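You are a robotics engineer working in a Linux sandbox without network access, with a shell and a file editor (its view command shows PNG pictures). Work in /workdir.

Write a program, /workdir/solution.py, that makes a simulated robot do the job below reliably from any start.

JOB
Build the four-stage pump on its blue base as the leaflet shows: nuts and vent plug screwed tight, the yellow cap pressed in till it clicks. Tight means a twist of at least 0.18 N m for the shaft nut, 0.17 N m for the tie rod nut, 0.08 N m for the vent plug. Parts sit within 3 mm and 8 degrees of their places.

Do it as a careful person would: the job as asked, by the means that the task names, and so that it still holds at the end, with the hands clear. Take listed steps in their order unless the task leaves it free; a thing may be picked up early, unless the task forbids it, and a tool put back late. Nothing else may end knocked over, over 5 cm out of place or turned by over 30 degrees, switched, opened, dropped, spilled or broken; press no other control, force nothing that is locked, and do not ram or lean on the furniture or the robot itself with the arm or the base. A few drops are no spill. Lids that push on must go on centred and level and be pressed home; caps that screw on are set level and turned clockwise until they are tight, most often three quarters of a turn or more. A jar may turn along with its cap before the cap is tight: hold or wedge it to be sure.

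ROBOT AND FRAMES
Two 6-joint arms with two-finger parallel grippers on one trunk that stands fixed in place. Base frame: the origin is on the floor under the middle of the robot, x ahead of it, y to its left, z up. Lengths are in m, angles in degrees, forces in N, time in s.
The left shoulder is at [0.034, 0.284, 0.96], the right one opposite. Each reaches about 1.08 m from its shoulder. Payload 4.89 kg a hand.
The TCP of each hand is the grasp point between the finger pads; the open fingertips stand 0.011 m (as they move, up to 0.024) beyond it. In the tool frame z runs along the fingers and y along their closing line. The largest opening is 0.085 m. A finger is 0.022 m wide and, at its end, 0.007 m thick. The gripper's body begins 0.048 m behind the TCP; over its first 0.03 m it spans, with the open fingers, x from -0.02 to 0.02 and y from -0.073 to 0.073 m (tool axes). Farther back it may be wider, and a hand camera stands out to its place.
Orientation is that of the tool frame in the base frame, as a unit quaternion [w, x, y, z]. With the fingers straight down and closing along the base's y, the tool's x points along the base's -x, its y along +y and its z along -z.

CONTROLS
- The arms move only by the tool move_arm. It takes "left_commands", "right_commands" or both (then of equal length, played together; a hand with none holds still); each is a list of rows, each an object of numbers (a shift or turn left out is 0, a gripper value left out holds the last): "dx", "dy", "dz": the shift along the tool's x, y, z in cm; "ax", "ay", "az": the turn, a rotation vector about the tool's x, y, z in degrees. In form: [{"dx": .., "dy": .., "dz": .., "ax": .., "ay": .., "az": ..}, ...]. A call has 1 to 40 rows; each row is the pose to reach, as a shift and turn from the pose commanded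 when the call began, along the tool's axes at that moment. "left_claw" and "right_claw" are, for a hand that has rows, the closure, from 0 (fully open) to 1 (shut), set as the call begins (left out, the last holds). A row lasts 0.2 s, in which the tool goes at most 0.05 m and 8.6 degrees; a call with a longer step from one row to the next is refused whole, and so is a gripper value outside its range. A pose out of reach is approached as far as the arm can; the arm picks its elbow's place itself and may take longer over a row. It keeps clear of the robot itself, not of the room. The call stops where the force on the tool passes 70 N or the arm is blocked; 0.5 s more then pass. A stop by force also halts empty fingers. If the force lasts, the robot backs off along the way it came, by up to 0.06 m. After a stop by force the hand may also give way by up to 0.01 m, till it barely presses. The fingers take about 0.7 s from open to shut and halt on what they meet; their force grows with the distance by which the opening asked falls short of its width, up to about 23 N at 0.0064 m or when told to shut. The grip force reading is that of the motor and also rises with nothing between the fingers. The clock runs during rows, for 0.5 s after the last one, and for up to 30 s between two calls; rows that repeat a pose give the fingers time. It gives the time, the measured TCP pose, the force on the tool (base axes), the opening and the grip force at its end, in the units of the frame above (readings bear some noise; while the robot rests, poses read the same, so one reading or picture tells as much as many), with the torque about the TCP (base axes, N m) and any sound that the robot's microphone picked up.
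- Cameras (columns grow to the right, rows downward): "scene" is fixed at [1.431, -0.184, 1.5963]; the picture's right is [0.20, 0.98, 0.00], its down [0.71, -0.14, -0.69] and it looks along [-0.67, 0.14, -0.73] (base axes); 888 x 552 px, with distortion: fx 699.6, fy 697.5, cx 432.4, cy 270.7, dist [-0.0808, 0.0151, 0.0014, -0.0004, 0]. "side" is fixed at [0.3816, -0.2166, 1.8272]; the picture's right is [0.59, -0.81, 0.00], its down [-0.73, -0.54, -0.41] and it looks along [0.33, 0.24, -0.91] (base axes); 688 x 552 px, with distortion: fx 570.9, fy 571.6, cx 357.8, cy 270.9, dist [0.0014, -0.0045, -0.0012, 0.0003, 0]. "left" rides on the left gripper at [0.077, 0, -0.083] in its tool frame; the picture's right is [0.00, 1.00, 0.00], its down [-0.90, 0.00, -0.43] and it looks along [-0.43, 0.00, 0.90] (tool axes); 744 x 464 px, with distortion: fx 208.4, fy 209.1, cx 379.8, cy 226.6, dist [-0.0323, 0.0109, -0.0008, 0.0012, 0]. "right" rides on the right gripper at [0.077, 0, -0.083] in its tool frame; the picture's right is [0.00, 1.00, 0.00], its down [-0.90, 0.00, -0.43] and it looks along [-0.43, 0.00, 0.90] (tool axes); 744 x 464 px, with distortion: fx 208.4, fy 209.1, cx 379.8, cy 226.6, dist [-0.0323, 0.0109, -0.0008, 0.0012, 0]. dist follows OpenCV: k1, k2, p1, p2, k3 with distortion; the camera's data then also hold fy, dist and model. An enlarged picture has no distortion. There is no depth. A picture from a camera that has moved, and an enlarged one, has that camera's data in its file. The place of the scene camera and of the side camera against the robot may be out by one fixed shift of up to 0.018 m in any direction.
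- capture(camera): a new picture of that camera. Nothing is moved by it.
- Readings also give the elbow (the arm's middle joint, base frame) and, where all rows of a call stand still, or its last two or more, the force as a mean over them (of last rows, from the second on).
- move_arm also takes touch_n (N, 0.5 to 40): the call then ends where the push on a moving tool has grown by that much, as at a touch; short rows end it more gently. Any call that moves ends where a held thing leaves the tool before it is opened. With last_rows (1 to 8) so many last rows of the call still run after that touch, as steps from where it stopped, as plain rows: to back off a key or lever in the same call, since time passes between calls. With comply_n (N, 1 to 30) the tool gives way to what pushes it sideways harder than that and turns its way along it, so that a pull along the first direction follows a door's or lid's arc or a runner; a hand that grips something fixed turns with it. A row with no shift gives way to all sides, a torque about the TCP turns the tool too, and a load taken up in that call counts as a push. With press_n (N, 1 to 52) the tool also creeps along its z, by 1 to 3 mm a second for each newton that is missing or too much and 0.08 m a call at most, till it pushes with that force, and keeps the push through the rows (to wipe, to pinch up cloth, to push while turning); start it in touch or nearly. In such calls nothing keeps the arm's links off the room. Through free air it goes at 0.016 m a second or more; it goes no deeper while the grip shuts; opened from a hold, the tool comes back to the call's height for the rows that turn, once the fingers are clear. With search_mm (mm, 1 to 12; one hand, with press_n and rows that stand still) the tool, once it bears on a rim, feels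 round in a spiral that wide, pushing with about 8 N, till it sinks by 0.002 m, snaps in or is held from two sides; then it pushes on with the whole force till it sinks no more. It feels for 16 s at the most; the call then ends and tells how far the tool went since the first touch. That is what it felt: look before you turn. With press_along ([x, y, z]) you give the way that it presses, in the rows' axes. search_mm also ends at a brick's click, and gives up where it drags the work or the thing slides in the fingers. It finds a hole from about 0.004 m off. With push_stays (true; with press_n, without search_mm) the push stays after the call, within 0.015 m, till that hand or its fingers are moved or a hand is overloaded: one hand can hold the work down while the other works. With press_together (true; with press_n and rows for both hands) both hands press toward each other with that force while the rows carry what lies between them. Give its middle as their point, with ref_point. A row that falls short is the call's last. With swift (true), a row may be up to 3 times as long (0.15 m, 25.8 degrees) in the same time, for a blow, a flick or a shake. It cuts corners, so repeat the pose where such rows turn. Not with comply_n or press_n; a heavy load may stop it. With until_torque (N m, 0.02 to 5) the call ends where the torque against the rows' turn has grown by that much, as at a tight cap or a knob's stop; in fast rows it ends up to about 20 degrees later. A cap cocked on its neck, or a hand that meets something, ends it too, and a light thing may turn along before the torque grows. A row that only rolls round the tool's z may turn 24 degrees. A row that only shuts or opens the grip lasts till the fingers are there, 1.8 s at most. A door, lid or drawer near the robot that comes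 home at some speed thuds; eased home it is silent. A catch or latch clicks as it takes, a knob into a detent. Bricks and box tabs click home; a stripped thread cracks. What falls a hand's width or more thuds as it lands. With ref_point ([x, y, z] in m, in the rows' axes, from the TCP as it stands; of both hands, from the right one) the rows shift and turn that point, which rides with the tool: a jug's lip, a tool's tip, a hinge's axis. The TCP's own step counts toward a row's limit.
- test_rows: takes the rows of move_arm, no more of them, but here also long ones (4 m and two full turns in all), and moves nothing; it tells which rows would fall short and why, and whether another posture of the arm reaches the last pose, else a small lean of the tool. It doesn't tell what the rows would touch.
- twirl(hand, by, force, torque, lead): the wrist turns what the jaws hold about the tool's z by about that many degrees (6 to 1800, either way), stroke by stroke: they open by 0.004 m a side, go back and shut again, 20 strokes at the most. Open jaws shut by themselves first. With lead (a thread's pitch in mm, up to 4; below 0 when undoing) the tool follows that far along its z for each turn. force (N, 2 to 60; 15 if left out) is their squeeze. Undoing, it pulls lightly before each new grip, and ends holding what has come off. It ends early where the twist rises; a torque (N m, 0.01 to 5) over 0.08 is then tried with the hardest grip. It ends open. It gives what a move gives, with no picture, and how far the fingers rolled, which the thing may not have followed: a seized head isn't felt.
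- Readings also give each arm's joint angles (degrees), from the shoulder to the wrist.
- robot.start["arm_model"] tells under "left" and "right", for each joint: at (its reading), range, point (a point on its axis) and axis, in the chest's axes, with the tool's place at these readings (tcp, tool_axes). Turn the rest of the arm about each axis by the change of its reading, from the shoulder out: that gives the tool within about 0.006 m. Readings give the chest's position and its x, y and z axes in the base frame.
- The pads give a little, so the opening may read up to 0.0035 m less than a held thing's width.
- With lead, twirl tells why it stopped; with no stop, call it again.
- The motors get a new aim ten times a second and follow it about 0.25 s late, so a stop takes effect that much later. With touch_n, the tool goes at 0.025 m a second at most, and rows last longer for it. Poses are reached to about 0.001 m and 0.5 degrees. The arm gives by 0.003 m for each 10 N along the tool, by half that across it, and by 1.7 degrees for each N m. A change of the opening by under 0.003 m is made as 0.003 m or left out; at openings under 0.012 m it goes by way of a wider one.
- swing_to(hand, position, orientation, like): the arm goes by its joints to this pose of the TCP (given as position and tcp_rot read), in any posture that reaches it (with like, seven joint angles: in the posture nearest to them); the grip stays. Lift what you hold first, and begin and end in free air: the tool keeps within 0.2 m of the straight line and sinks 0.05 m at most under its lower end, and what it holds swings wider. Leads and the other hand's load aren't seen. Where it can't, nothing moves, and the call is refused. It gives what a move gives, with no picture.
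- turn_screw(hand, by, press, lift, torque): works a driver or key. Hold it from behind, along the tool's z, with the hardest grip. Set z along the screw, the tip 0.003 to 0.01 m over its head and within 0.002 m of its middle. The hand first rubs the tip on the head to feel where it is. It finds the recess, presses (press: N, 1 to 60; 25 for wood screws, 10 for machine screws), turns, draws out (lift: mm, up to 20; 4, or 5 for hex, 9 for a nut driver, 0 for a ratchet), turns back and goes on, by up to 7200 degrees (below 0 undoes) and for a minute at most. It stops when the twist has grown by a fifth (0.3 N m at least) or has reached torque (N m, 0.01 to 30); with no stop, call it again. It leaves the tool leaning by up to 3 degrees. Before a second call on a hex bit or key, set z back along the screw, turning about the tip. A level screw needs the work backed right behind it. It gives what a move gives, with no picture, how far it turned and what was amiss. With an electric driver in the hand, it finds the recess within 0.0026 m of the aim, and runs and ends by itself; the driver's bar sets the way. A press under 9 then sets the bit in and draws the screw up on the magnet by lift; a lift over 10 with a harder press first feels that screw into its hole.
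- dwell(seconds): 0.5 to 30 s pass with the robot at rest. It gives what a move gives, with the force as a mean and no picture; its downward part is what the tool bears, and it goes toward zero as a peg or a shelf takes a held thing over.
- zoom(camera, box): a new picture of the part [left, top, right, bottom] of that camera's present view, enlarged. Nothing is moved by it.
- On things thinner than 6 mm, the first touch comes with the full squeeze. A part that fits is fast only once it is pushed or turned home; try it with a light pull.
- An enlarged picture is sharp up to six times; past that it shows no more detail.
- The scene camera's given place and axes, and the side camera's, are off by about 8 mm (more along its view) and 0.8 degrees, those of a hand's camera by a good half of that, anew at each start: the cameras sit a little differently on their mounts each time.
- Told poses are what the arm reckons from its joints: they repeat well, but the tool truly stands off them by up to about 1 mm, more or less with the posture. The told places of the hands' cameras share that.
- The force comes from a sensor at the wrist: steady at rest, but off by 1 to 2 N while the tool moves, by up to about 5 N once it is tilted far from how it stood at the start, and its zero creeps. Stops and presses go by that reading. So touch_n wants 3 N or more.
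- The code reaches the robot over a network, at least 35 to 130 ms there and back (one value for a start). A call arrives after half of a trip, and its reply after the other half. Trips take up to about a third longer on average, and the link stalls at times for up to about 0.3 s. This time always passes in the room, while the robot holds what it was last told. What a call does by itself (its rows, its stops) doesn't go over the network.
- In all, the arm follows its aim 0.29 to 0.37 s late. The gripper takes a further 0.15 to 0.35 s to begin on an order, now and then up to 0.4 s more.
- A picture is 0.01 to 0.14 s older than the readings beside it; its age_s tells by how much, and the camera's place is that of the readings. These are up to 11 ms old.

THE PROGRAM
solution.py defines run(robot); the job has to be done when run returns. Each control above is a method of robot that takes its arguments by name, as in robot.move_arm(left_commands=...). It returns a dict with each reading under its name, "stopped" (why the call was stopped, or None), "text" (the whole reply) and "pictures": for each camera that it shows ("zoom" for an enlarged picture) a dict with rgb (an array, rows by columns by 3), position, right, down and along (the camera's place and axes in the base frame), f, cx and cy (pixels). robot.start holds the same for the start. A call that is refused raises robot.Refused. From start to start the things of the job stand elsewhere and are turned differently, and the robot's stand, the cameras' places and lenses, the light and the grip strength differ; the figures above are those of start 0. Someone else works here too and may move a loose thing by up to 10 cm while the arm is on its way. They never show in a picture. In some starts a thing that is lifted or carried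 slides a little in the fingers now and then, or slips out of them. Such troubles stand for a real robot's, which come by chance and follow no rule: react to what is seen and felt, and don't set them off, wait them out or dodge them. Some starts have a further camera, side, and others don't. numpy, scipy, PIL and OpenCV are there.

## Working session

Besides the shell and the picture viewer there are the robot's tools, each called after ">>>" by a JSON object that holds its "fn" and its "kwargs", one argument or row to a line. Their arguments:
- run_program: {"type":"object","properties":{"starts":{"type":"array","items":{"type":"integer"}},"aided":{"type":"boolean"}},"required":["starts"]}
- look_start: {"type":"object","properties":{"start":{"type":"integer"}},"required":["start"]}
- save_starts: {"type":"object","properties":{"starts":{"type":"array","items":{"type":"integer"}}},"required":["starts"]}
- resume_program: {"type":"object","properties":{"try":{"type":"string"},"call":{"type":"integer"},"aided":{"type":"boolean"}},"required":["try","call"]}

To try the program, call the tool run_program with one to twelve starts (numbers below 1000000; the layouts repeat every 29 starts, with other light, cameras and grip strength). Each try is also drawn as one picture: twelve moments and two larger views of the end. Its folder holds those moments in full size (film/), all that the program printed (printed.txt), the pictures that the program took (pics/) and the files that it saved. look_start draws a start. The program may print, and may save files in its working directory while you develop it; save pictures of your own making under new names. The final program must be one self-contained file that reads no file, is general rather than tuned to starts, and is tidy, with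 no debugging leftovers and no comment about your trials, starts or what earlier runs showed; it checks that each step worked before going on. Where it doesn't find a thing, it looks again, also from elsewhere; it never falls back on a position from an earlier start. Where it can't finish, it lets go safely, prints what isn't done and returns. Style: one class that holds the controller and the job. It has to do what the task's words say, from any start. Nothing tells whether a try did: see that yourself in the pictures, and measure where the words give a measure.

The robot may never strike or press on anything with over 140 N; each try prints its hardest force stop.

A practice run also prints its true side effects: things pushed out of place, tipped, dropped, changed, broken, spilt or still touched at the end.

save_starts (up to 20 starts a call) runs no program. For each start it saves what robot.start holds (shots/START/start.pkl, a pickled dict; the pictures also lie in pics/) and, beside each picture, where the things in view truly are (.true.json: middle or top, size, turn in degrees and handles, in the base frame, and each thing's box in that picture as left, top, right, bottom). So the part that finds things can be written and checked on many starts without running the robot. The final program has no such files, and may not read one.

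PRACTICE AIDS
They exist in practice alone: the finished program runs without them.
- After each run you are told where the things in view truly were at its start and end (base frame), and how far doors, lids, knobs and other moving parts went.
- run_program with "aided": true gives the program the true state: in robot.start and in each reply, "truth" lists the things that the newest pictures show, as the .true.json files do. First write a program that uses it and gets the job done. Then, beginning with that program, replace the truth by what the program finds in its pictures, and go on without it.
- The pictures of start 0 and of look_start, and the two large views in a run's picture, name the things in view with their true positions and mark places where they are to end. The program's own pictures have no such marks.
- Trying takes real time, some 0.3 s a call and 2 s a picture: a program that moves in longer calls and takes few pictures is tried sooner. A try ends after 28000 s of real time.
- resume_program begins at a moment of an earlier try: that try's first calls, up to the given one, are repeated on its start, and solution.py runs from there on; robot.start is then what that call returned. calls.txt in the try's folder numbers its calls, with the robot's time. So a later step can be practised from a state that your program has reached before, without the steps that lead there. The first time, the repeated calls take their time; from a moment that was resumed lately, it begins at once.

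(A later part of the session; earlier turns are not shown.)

View /tmp/m.png

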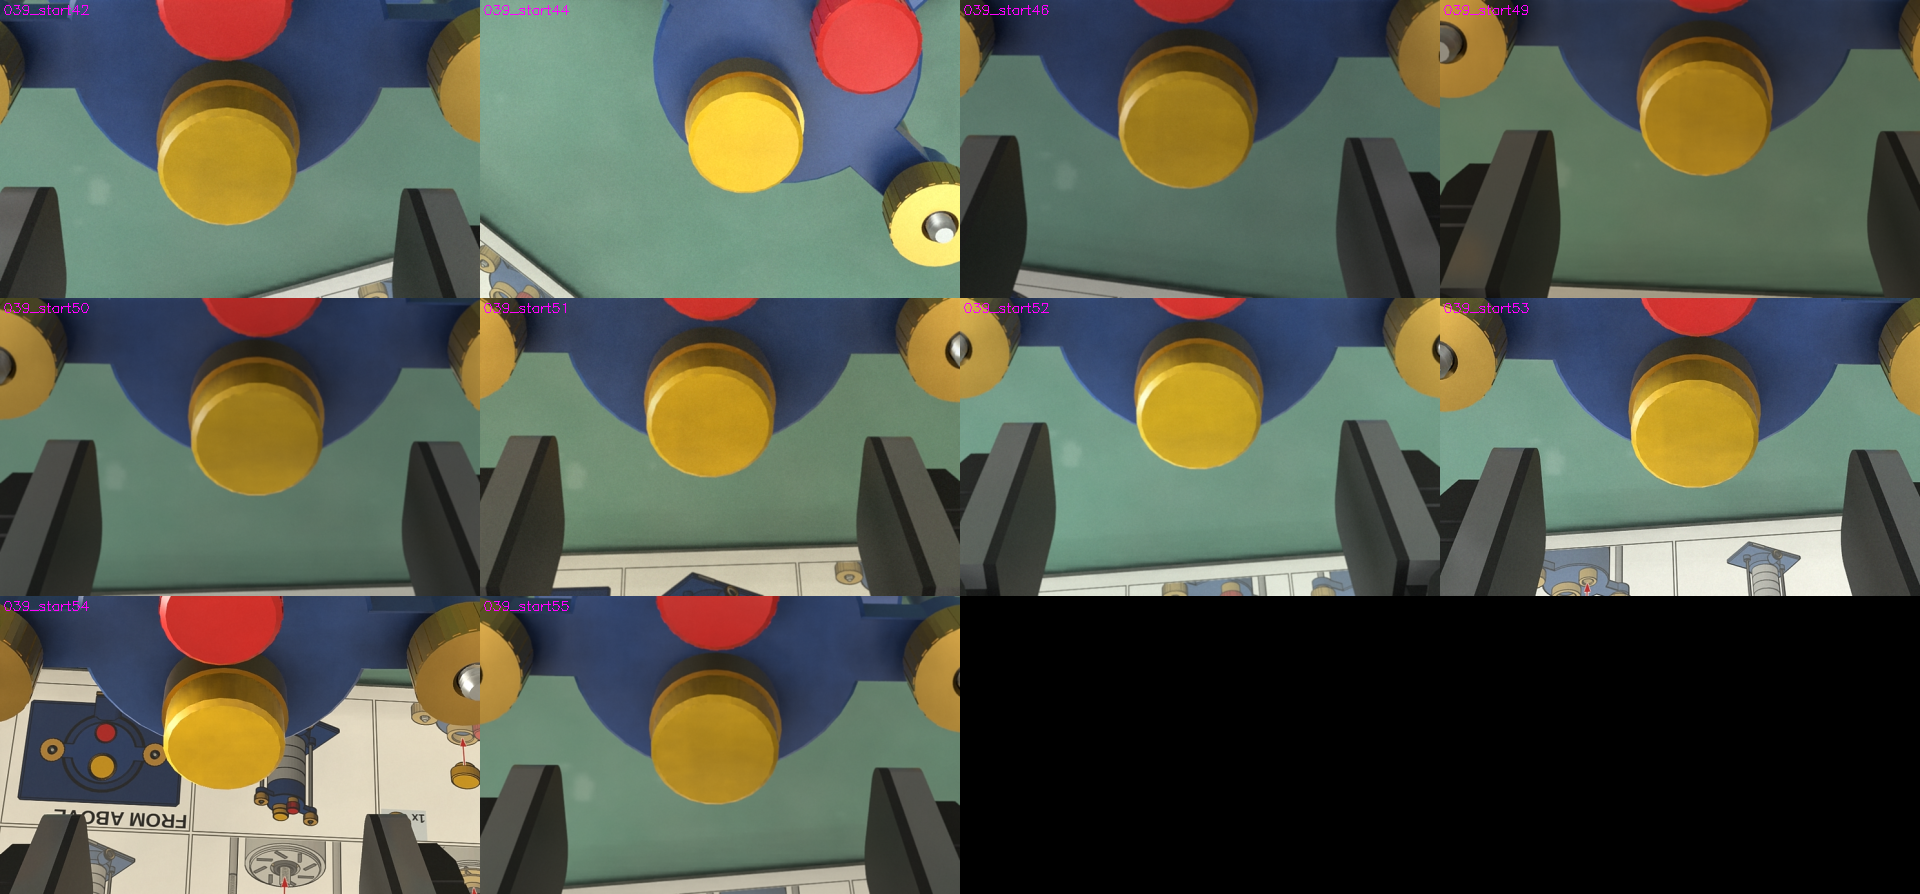

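```bash
cd /workdir && cat src/a_head.py src/b_body.py src/c_view.py
```

```text
"""Builds the four-stage pump: four times impeller, sleeve and chamber, then the shaft nut, the
discharge head, two tie rod nuts, the vent plug and the cap.

Lengths are in millimetres and angles in degrees; only the calls to the robot convert them.
A pose is a 4 x 4 matrix. A part's frame has its origin under the part's middle and z along its axis.
"""
import contextlib
import itertools
from dataclasses import dataclass
from functools import cached_property, partial
from typing import NamedTuple

import cv2
import numpy as np
from numpy.linalg import inv, norm
from scipy.ndimage import binary_fill_holes, binary_opening, maximum_filter1d
from scipy.optimize import least_squares
from scipy.spatial import KDTree
from scipy.spatial.transform import Rotation

HANDS = ("left", "right")
SIDE = {"left": 1, "right": -1}
UP = np.array([0.0, 0.0, 1.0])
BENCH = 740.0


# Poses

def pose(position=(0, 0, 0), turn=(0, 0, 0)):
    """The pose with this position and rotation vector."""
    matrix = np.eye(4)
    matrix[:3, :3] = cv2.Rodrigues(np.radians(np.asarray(turn, float)))[0]
    matrix[:3, 3] = position
    return matrix


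def upright(position, yaw=0.0):
    return pose(position, (0, 0, yaw))


def shifted(matrix, shift):
    moved = matrix.copy()
    moved[:3, 3] += shift
    return moved


def turned(matrix, yaw):
    """The pose, turned round the vertical through its origin."""
    return upright(matrix[:3, 3], yaw) @ shifted(matrix, -matrix[:3, 3])


def apply(matrix, points):
    return np.asarray(points, float) @ matrix[:3, :3].T + matrix[:3, 3]


def turn_of(matrix):
    return Rotation.from_matrix(matrix[:3, :3]).as_rotvec(degrees=True)


def tool_pose(x, y, z, yaw, lean):
    """The tool with its fingers down. A positive lean swings them ahead, away from the camera's side."""
    return upright((x, y, z), yaw) @ pose(turn=(0, 180 - lean, 0))


def coordinates(tool):
    """The arguments of tool_pose that give this pose."""
    return np.append(tool[:3, 3], (yaw_of(tool), lean_of(tool)))


def yaw_of(matrix):
    return np.degrees(np.arctan2(-matrix[0, 1], matrix[1, 1]))


def lean_of(tool):
    return np.degrees(np.arctan2(-tool[2, 0], -tool[2, 2]))


def tilt_of(matrix):
    return np.degrees(np.arccos(np.clip(matrix[2, 2], -1, 1)))


def wrapped(angle):
    return (angle + 180) % 360 - 180


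def apart(a, b):
    """The level distance between two poses."""
    return float(norm(a[:2, 3] - b[:2, 3]))


def ring(radius, height, centre=(0, 0), count=48):
    """Points on a level circle: each row holds a position and the tangent there."""
    angle = (np.arange(count) + 0.5) * 2 * np.pi / count
    cos, sin, zero = np.cos(angle), np.sin(angle), np.zeros(count)
    return np.c_[centre[0] + radius * cos, centre[1] + radius * sin, zero + height, -sin, cos, zero]


def flanks(radius, bottom, top, centre, eye):
    """Points on the two outlines of an upright cylinder as the eye sees it, in the form of ring."""
    sight = eye - (centre[0], centre[1], top)
    across = np.cross(sight, UP)
    count = int((top - bottom) * norm(across) / norm(sight) / 1.2)
    across *= radius / norm(across)
    return np.reshape([(*(centre[:2] + side * across[:2]), z, *UP)
                       for side in (1, -1) for z in np.linspace(bottom, top, count + 2)[1:-1]], (-1, 6))
# The arms

YAWS = range(-130, 131, 10)
LEANS = (0, 2, 4, 7, 10, 14, 18, 22, 26, 30, 34, 38, 42)
SLANTS = (0, 10, -10, 20, -20, 30, -30, 40, -40)


def fingertip(gap):
    """How far the fingertips stand beyond the TCP; they swing on links of 57.5 mm."""
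    return np.sqrt(57.5 ** 2 - (gap / 2 - 5.7) ** 2) - 33


def grasp(kind, yaw, lean):
    """The tool's pose in the frame of the part that it holds. Leaning pads grip near their lower corner."""
    offset = np.clip(0.37 * lean, -8, 8)
    height = kind.grip + (11 - abs(offset)) * np.sin(np.radians(abs(lean)))
    return tool_pose(0, 0, height, yaw, lean) @ pose((-offset, 0, -fingertip(2 * kind.radius)))


def nip(kind):
    """Like grasp, but with the front corner of the pads, which gets to a part low down between the tie rods."""
    return shifted(grasp(kind, 0, 30), 3 * UP) @ pose((14, 0, 0))


def pinch(part, yaw, lean):
    """The tool's pose on a part in any attitude. The pads reach just past its middle, with their lower corner
    clear of what it lies on."""
    depth, angle = part.kind.radius / 5, np.radians(lean)
    room = part.middle[2] - part.bottom - 1 - depth * np.cos(angle)
    offset = np.sign(lean) * np.clip(11 - room / max(abs(np.sin(angle)), 0.01), 0, 8)
    return tool_pose(*part.middle, yaw, lean) @ pose((-offset, 0, depth - fingertip(2 * part.kind.radius)))


def rightings(part):
    """Ways to take a fallen part, each with the hand's lean that stands it up or, from upside down, on its side.
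    The upside-down head is stood on a lug instead, from where it tips upright."""
    heading, tilt = np.degrees(np.arctan2(part.pose[1, 2], part.pose[0, 2])), tilt_of(part.pose)
    if part.kind is HEAD and tilt > 140:
        return [(pinch(part, yaw_of(part.pose) + side, lean), end)
                for lean, end in ((-52, 52), (45, -58)) for side in (90, -90)]
    turn = min(tilt, 90) if tilt < 98 else tilt - 90
    yaws = range(0, 360, 20) if tilt > 170 else [heading]
    lows = sorted(np.linspace(-52, 38 - turn, 1 + int(90 - turn) // 10), key=lambda low: abs(2 * low + turn))
    return [(pinch(part, yaw + side, lean), end)
            for low in lows for side, lean, end in ((0, low, low + turn), (180, low + turn, low)) for yaw in yaws]


def liftings(part):
    """Ways to take a fallen part that leave it as it lies, in the form of rightings."""
    yaws = range(0, 360, 15) if part.flat else {round(yaw_of(take)) for take, _ in rightings(part)}
    for lean, yaw in itertools.product(SLANTS, yaws):
        yield pinch(part, yaw, lean), lean


def handlings(part):
    """All ways to take a part and set it down elsewhere, in the form of rightings, the best first."""
    if not part.standing:
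        return itertools.chain(rightings(part), liftings(part))
    holds = [(0, lean) for lean in LEANS] + [(shift, lean) for lean in SLANTS for shift in (0, 5, -5)]
    return ((part.pose @ grasp(part.kind, yaw, lean) @ pose((shift, 0, 0)), lean)
            for shift, lean in holds for yaw in range(0, 360, 10))


def placing(goal, held):
    """The tool's pose that brings a part to the goal; held is the part's pose in the tool's frame."""
    tool = tool_pose(*coordinates(goal @ inv(held)))
    return shifted(tool, (goal - tool @ held)[:3, 3])


def arm_line(hand, tool):
    """The arm's joints from the wrist back to the elbow, and by how much it could still stretch."""
    shoulder = np.array([60, 420 * SIDE[hand], 960])
    wrist = apply(tool, (0, 0, -242))
    x, y, _ = wrist - shoulder
    pan = np.arctan2(y, x) + SIDE[hand] * np.arcsin(134 / np.hypot(x, y))
    across = np.array([-np.sin(pan), np.cos(pan), 0])
    ahead = np.cross(tool[:3, 2], across)
    ahead /= norm(ahead)
    knuckle = wrist - 100 * ahead
    forearm = knuckle + 134 * SIDE[hand] * across
    span = norm(forearm - shoulder)
    along = (forearm - shoulder) / span
    upper = min(425, (span ** 2 + 425 ** 2 - 392 ** 2) / (2 * span))
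    elbow = shoulder + upper * along + np.sqrt(425 ** 2 - upper ** 2) * np.cross(along, across)
    return (wrist, knuckle - 20 * ahead, forearm, elbow), 811 - span


def within_reach(hand, tool):
    """The pose, drawn toward the shoulder if the arm would fall short of it."""
    while True:
        joints, spare = arm_line(hand, tool)
        if spare >= 0:
            return tool
        back = (joints[3] - joints[2]) * (1, 1, 0)
        tool = shifted(tool, back * (0.5 - spare) / norm(back))


def hand_boxes(gap):
    """Boxes round the hand, in the tool's frame. Those of a finger stand for its mirror image too."""
    half, tip = gap / 2, fingertip(gap)
    return [
        ((-11, half, tip - 40), (11, half + 8, tip)),        # pad
        ((-14, half, tip - 45), (14, half + 18, tip - 24)),  # finger
        ((-20, half, -78), (20, half + 31, tip - 44)),       # its links
        ((-20, -64, -95), (20, 64, -48)),                    # palm
        ((-58, -22, -125), (100, 22, -76)),                  # camera and its counterpart
        ((-38, -38, -250), (38, 38, -78)),                   # wrist
    ]


def clearance(hand, tool, gap, obstacles, load=None):
    """The room between obstacle points and the hand, its arm and its load (points in the tool's frame)."""
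    local = (obstacles - tool[:3, 3]) @ tool[:3, :3]
    local[:, 1] = np.abs(local[:, 1])
    local = local[(np.abs(local[:, 0] - 20) < 100) & (local[:, 1] < 95) & (local[:, 2] < 60)]
    room = min(np.maximum(low - local, local - high).max(axis=1).min(initial=20)
               for low, high in np.array(hand_boxes(gap)))
    if load is not None:
        load = apply(tool, load)
        middle = load[:, :2].mean(axis=0)
        beside = norm(obstacles[:, :2] - middle, axis=1) - norm(load[:, :2] - middle, axis=1).max()
        room = min(room, np.maximum(beside, load[:, 2].min() - obstacles[:, 2]).min())
    for a, b in itertools.pairwise(arm_line(hand, tool)[0]):
        tall = obstacles[obstacles[:, 2] > min(a[2], b[2]) - 72]
        share = np.clip((tall - a) @ (b - a) / np.sum((b - a) ** 2), 0, 1)
        room = min(room, norm(tall - a - np.outer(share, b - a), axis=1).min(initial=100) - 52)
    return room


def roomy(hand, tools, kind, play, obstacles, rise, needed):
    """Those of the poses that the hand, open by the play round a part, can take with the needed room
    and leave by the rise, the roomiest first."""
    rated = []
    for tool in tools:
        if abs(yaw_of(tool)) < max(YAWS) + 5 and all(arm_line(hand, shifted(tool, z * UP))[1] > 0 for z in (rise, 0)):
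            tips = apply(tool, [(x, 0, fingertip(2 * kind.radius)) for x in (-11, 11)])[:, 2].min()
            room = min(clearance(hand, tool, 2 * kind.radius + play, obstacles[obstacles[:, 2] > tips + 0.5]), 8)
            if room > needed:
                rated.append((room - abs(yaw_of(tool)) / 200, tool))
    return [tool for _, tool in sorted(rated, key=lambda rating: -rating[0])]
# Pictures

def sample(image, pixels):
    columns, rows = np.moveaxis(pixels.astype(np.float32), -1, 0)
    return cv2.remap(image, columns, rows, cv2.INTER_LINEAR) if rows.size else rows


class View:
    """One picture without distortion, and what can be measured in it."""

    def __init__(self, picture, mount, tool, gap):
        self.image = cv2.GaussianBlur(picture["rgb"].astype(np.float32), (0, 0), 0.8)
        self.focal = picture["f"]
        self.centre = np.array([picture["cx"], picture["cy"]])
        self.size = np.array(self.image.shape[1::-1])
        axes = Rotation.from_matrix(np.transpose([picture[axis] for axis in ("right", "down", "along")]))
        self.told = pose(1000 * np.array(picture["position"]), axes.as_rotvec(degrees=True))
        self.mount, self.tool, self.gap = mount, tool, gap

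    @property
    def camera(self):
        return self.told @ self.mount

    @property
    def eye(self):
        return self.camera[:3, 3]

    def project(self, points):
        local = (points - self.eye) @ self.camera[:3, :3]
        return self.focal * local[..., :2] / np.maximum(local[..., 2:], 1) + self.centre

    def ground(self, pixel, height):
        ray = self.camera[:3, :3] @ np.append((pixel - self.centre) / self.focal, 1)
        return self.eye + ray * (height - self.eye[2]) / min(ray[2], -0.2)

    @cached_property
    def open(self):
        """A mask of what the fingers leave in view."""
        mask = np.pad(np.ones(self.size[::-1] - 6, np.float32), 3)
        for box, side in itertools.product(hand_boxes(self.gap)[:3], (1, -1)):
            corners = self.project(apply(self.tool, np.array(list(itertools.product(*zip(*box)))) * (1, side, 1)))
            cv2.fillConvexPoly(mask, cv2.convexHull(corners.astype(np.int32)), 0)
        return mask

    def shows(self, points):
        return sample(self.open, self.project(points)[None])[0] > 0.5

    @cached_property
    def colours(self):
        """A mask for each colour. Colours are judged against the green mat, which cancels the light."""
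        log = np.log(self.image + 6)
        few = log[::4, ::4].reshape(-1, 3)
        green = (2 * few[:, 1] - few[:, 0] - few[:, 2] > 0.2) & (few[:, 1] > few[:, [0, 2]].max(axis=1))
        log -= np.median(few[green] if green.any() else few, axis=0)
        red, light, blue = log[..., 0] - log[..., 1], log[..., 1], log[..., 2] - log[..., 1]
        plain = (red < 0.6) & (blue > 0.03) & (blue - red < 0.25)
        masks = {
            "mat": (np.abs(red) < 0.12) & (np.abs(blue) < 0.14) & (light > -0.8),
            "yellow": (red > 0.1) & (red < 0.95) & (blue < -0.1) & (red - blue > 0.33) & (light > -1.0),
            "red": (red > 0.65) & (blue > -0.1),
            "blue": blue - red > 0.3,
            "black": (light < -0.5) & (red > 0.08) & plain,
            "grey": (light > -0.45) & (red > 0.12) & plain,
        }
        return {name: mask * self.open for name, mask in masks.items()}

    def share(self, colour, points):
        """The share of these points, as far as they are in view, that show the colour."""
        return float(sample(self.colours[colour], self.project(points)[None]).sum()
                     / max(self.shows(points).sum(), len(points) / 2))

    def contrast(self, pixels, normals, reach):
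        """Edge strength (0 to 1) along each normal, at every pixel from -reach to reach."""
        along = pixels[:, None] + normals[:, None] * np.arange(-reach - 1, reach + 2)[:, None]
        profile = sample(self.image, along)
        level = cv2.blur(profile.mean(axis=2), (9, 1)) + 25
        step = norm(profile[:, 2:] - profile[:, :-2], axis=2) / level[:, 1:-1]
        step *= np.all((along[:, 1:-1] > 2) & (along[:, 1:-1] < self.size - 3), axis=2)
        return step / (step + 0.2)

    def fit_part(self, kind, start, spans):
        found, support = fit_edges([self], kind.edges, start, spans)
        return Part(kind, found, support * self.likeness(kind, found))

    def follow(self, part, span):
        """The part, moved on the level by up to the span until it lies on its edges in the picture."""
        level = pose((0, 0, part.kind.waist), -turn_of(part.pose))
        spin = 0 if part.flat and part.kind is not HEAD else span
        return Part(part.kind, *fit_edges([self], part.kind.edges, part.pose, (span, span, 0, 0, 0, spin), level))

    def confirms(self, part):
        """Whether a part's face shows its colour. The largest parts shine, but their edges cannot be mistaken."""
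        kind = part.kind
        return kind in (CHAMBER, HEAD) or self.share(kind.colour, apply(part.pose, ring(*kind.face)[:, :3])) > 0.3

    def likeness(self, kind, where):
        """How well the colours suit a part at this pose (0 to 1): its face, its middle and its surroundings."""
        def share(radius, height):
            return self.share(kind.colour, apply(where, ring(radius, height)[:, :3]))

        face = min(1.0, share(*kind.face) / (0.55 if kind is HEAD else 0.8))
        alone = min(1.0, 2 * (1 - share(kind.radius + 3, kind.face[1])))
        if kind in (ROD_NUT, SHAFT_NUT, CAP):
            middle, around = (sample(self.image, self.project(apply(where, ring(radius, kind.face[1])[:, :3]))[None])
                              for radius in (1.5, kind.face[0]))
            bored = np.percentile(middle[..., 1], 20) < 0.75 * np.median(around[..., 1])
            face *= bored != (kind is CAP)
        return face * alone

    def blobs(self, colour, radius, height):
        """The middles of patches of a colour that are about this wide, on the level plane at this height."""
        corners = [self.ground(self.size * corner, height)[:2] for corner in ((0, 0), (0, 1), (1, 0), (1, 1))]
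        low, high = np.maximum(np.min(corners, 0), (450, -900)), np.minimum(np.max(corners, 0), (1300, 900))
        cell = radius / 6
        if np.any(high - low < 2 * cell):
            return []
        points = np.stack(np.meshgrid(*map(np.arange, low, high, (cell, cell)), [height]), -1)[:, :, 0]
        distance = np.hypot(*np.mgrid[-12:13, -12:13])
        inner, outer = distance <= 6, (distance > 9) & (distance <= 12)
        mask = sample(self.colours[colour], self.project(points))
        response = cv2.filter2D(mask, -1, inner / inner.sum() - outer / outer.sum())
        response = cv2.GaussianBlur(response, (0, 0), 1.5)
        return points[(response > 0.33) & (response == cv2.dilate(response, np.ones((9, 9))))]

    def find_base(self, bench, fitted):
        """The pose of the base and its score."""
        fits = [(None, 0.0)]
        for blob, yaw in itertools.product(self.blobs("blue", 65, bench + 12), range(0, 180, 20)):
            found, _ = fit_edges([self], plate_edges, upright((*blob[:2], bench), yaw), (30, 30, 0, 0, 0, 11))
            found, score = fit_edges([self], partial(base_edges, fitted), found, (3, 3, 0, 0, 0, 2))
            inlet = np.array([(-57, y, 33) for y in range(-6, 7)])
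            found = max((found, found @ upright((0, 0, 0), 180)), key=lambda base: max(
                self.share("yellow", apply(base, inlet + (x, 0, 0))) for x in range(-4, 5)) + 0.1 * base[0, 0])
            if self.shows(apply(found, ring(70, 10)[:, :3])).mean() > 0.85:
                fits.append((found, score))
        return max(fits, key=lambda fit: fit[1])

    def covers(self, drums, where, point):
        """Whether the line of sight to the point passes through a thing of these drums at this pose."""
        point, eye = apply(inv(where), [point + 0.3 * (point - self.eye), self.eye])
        return not len(unhidden(point[None], drums, eye))

    def passes(self, points, target):
        """Whether the line of sight to the target passes close by any of the points."""
        sight = target - self.eye
        return np.any(norm(np.cross(points - self.eye, sight), axis=1) < 12 * norm(sight))

    def find_parts(self, bench):
        """The parts that stand upright on the mat."""
        found = []
        for kind in KINDS:
            for blob in self.blobs(kind.colour, kind.radius, bench + 0.8 * kind.face[1]):
                if any(self.covers(part.kind.drums, part.pose, blob) for part in found):
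                    continue
                if self.share("mat", blob + ring(kind.radius + 16, 0)[:, :3]) < 0.2:
                    continue
                foot, span = (*blob[:2], bench), 3 + kind.radius / 5
                if kind is HEAD:
                    part = max((self.fit_part(kind, upright(foot, yaw), (14, 14, 0, 0, 0, 16))
                                for yaw in range(0, 360, 30)), key=lambda fit: fit.score)
                else:
                    part = self.fit_part(kind, upright(foot), (span, span, 0, 0, 0, 0))
                outline = apply(part.pose, ring(kind.radius, kind.face[1])[:, :3])
                if part.score > 0.45 and self.shows(outline).mean() > 0.8:
                    found.append(part)
        return found


def fit_edges(views, model, start, spans, pivot=np.eye(4)):
    """Lays a model's edges on those of the pictures.

    model gives the edges that show from an eye; spans tells how far to search in x, y, z and about x, y, z
    of the pivot, a pose in the model's frame. Returns the pose and the share of the edge points that found an edge.
    """
    free = np.flatnonzero(spans)
    spans = np.array(spans, float)[free]
    shown = [(view, model(apply(inv(start), view.eye))) for view in views]
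    shown = [(view, edges[view.shows(apply(start, edges[:, :3]))]) for view, edges in shown]
    shown = [(view, edges) for view, edges in shown if len(edges) >= 16]
    if not shown:
        return start, 0.0
    tolerance = np.concatenate([np.maximum(1.2, 0.45 * view.focal / norm(
        apply(start, edges[:, :3]) - view.eye, axis=1)) for view, edges in shown])
    rows = np.arange(len(tolerance))

    def moved(matrix, amounts):
        change = np.zeros(6)
        change[free] = amounts
        return matrix @ pivot @ pose(change[:3], change[3:]) @ inv(pivot)

    def linearised(matrix):
        """How far each edge point moves across its edge for each free unit, and a probe of the pictures there."""
        slopes, lines = [], []
        for view, edges in shown:
            pixels = view.project(apply(matrix, edges[:, :3]))
            tangents = view.project(apply(matrix, edges[:, :3] + 0.1 * edges[:, 3:])) - pixels
            normals = tangents[:, ::-1] * (1, -1) / (norm(tangents, axis=1, keepdims=True) + 1e-9)
            nudged = np.array([apply(moved(matrix, nudge), edges[:, :3]) for nudge in 0.1 * np.eye(len(free))])
            slopes.append(10 * np.sum((view.project(nudged) - pixels) * normals, axis=2).T)
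            lines.append((view, pixels, normals))
        return np.vstack(slopes), lambda reach: np.vstack([View.contrast(*line, reach) for line in lines])

    found, slack = start, np.inf
    count = {1: 41, 2: 25, 3: 15, 4: 9}.get(len(free), 5)
    while slack >= 1.2:
        slope, probe = linearised(found)
        sweep = np.abs(slope) @ spans
        reach, slack = int(sweep.max()) + 2, float(np.median(sweep)) / (count - 1)
        strength = cv2.dilate(probe(reach), np.ones((1, 2 * int(slack / 2) + 1)))
        strength = cv2.GaussianBlur(strength, (0, 1), max(0.5, slack / 2))
        grid = np.stack(np.meshgrid(*[np.linspace(-s, s, count) for s in spans]), -1).reshape(-1, len(free))
        found = moved(found, grid[strength[rows, np.rint(grid @ slope.T).astype(int) + reach].sum(axis=1).argmax()])
        spans = spans * min(0.6, 3.5 / (count - 1))
    reach = int(2 * tolerance.max()) + 2
    offsets = np.arange(1 - reach, reach)
    for _ in range(4):
        slope, probe = linearised(found)
        strength = probe(reach)
        before, middle, after = strength[:, :-2], strength[:, 1:-1], strength[:, 2:]
        peaks = middle * (middle >= before) * (middle > after)
        best = (peaks * np.exp(-0.25 * (offsets / tolerance[:, None]) ** 2)).argmax(axis=1)
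        a, b, c = before[rows, best], middle[rows, best], after[rows, best]
        miss = offsets[best] + np.clip(0.5 * (c - a) / np.maximum(2 * b - a - c, 1e-6), -0.5, 0.5)
        weight = np.minimum(peaks[rows, best], 0.5) / (1 + (miss / tolerance) ** 2)
        weighted = slope * weight[:, None]
        found = moved(found, np.linalg.solve(weighted.T @ weighted + 0.05 * np.eye(len(free)),
                                             weighted.T @ (miss * weight)))
    return found, float(np.mean((peaks[rows, best] > 0.25) & (np.abs(miss) < tolerance)))


def best_fits(views, kind, starts, stages, pivot):
    """Fits a part from several starts and through the spans of each stage, in which the worse fits drop out."""
    for spans in stages:
        parts = sorted((Part(kind, *fit_edges(views, kind.edges, start, spans, pivot)) for start in starts),
                       key=lambda part: -part.score)
        starts = [part.pose for part in parts[:min(1 + len(parts) // 2, 20)]]
    return parts


def identify(views, kind, point, bench):
    """The part that lies near the point in any attitude, or None, from pictures taken from several sides."""
    def belief(part):
        return part.score - 0.012 * abs(part.bottom - bench) if part.bottom > bench - 2.3 else 0.0

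    def merit(part):
        """A plain face fits a detailed one too, so the attitude that explains more edges is preferred."""
        return belief(part) * np.cbrt(sum(len(kind.edges(apply(inv(part.pose), view.eye))) for view in views))

    if kind is HEAD:
        attitudes = [(yaw, tilt) for tilt, yaws in ((0, 36), (90, 18), (180, 17))
                     for yaw in np.linspace(0, 360, yaws, endpoint=False)]
    else:
        tilts = np.linspace(0, 180, 9 if kind.radius > 20 else 5)
        attitudes = [(yaw, tilt) for tilt in tilts if tilt <= 90 or kind is not SLEEVE
                     for yaw in np.linspace(0, 360, 1 + int(18 * np.sin(np.radians(tilt))), endpoint=False)]
    starts = [Part(kind, kind.lying(point, *attitude)) for attitude in attitudes]
    starts = [shifted(start.pose, (bench + 4 - start.bottom) * UP) for start in starts]
    span, spin = 6 + kind.extent / 2.5, 6 * (kind is HEAD)
    stages = (span, span, span, 0, 0, 0), (2.5, 2.5, 2.5, 18, 18, 2 * spin), (1.5, 1.5, 1.5, 7, 7, spin)
    parts = best_fits(views, kind, starts, stages, pose((0, 0, kind.waist)))
    return max((part for part in parts if belief(part) > 0.57), key=merit, default=None)
```

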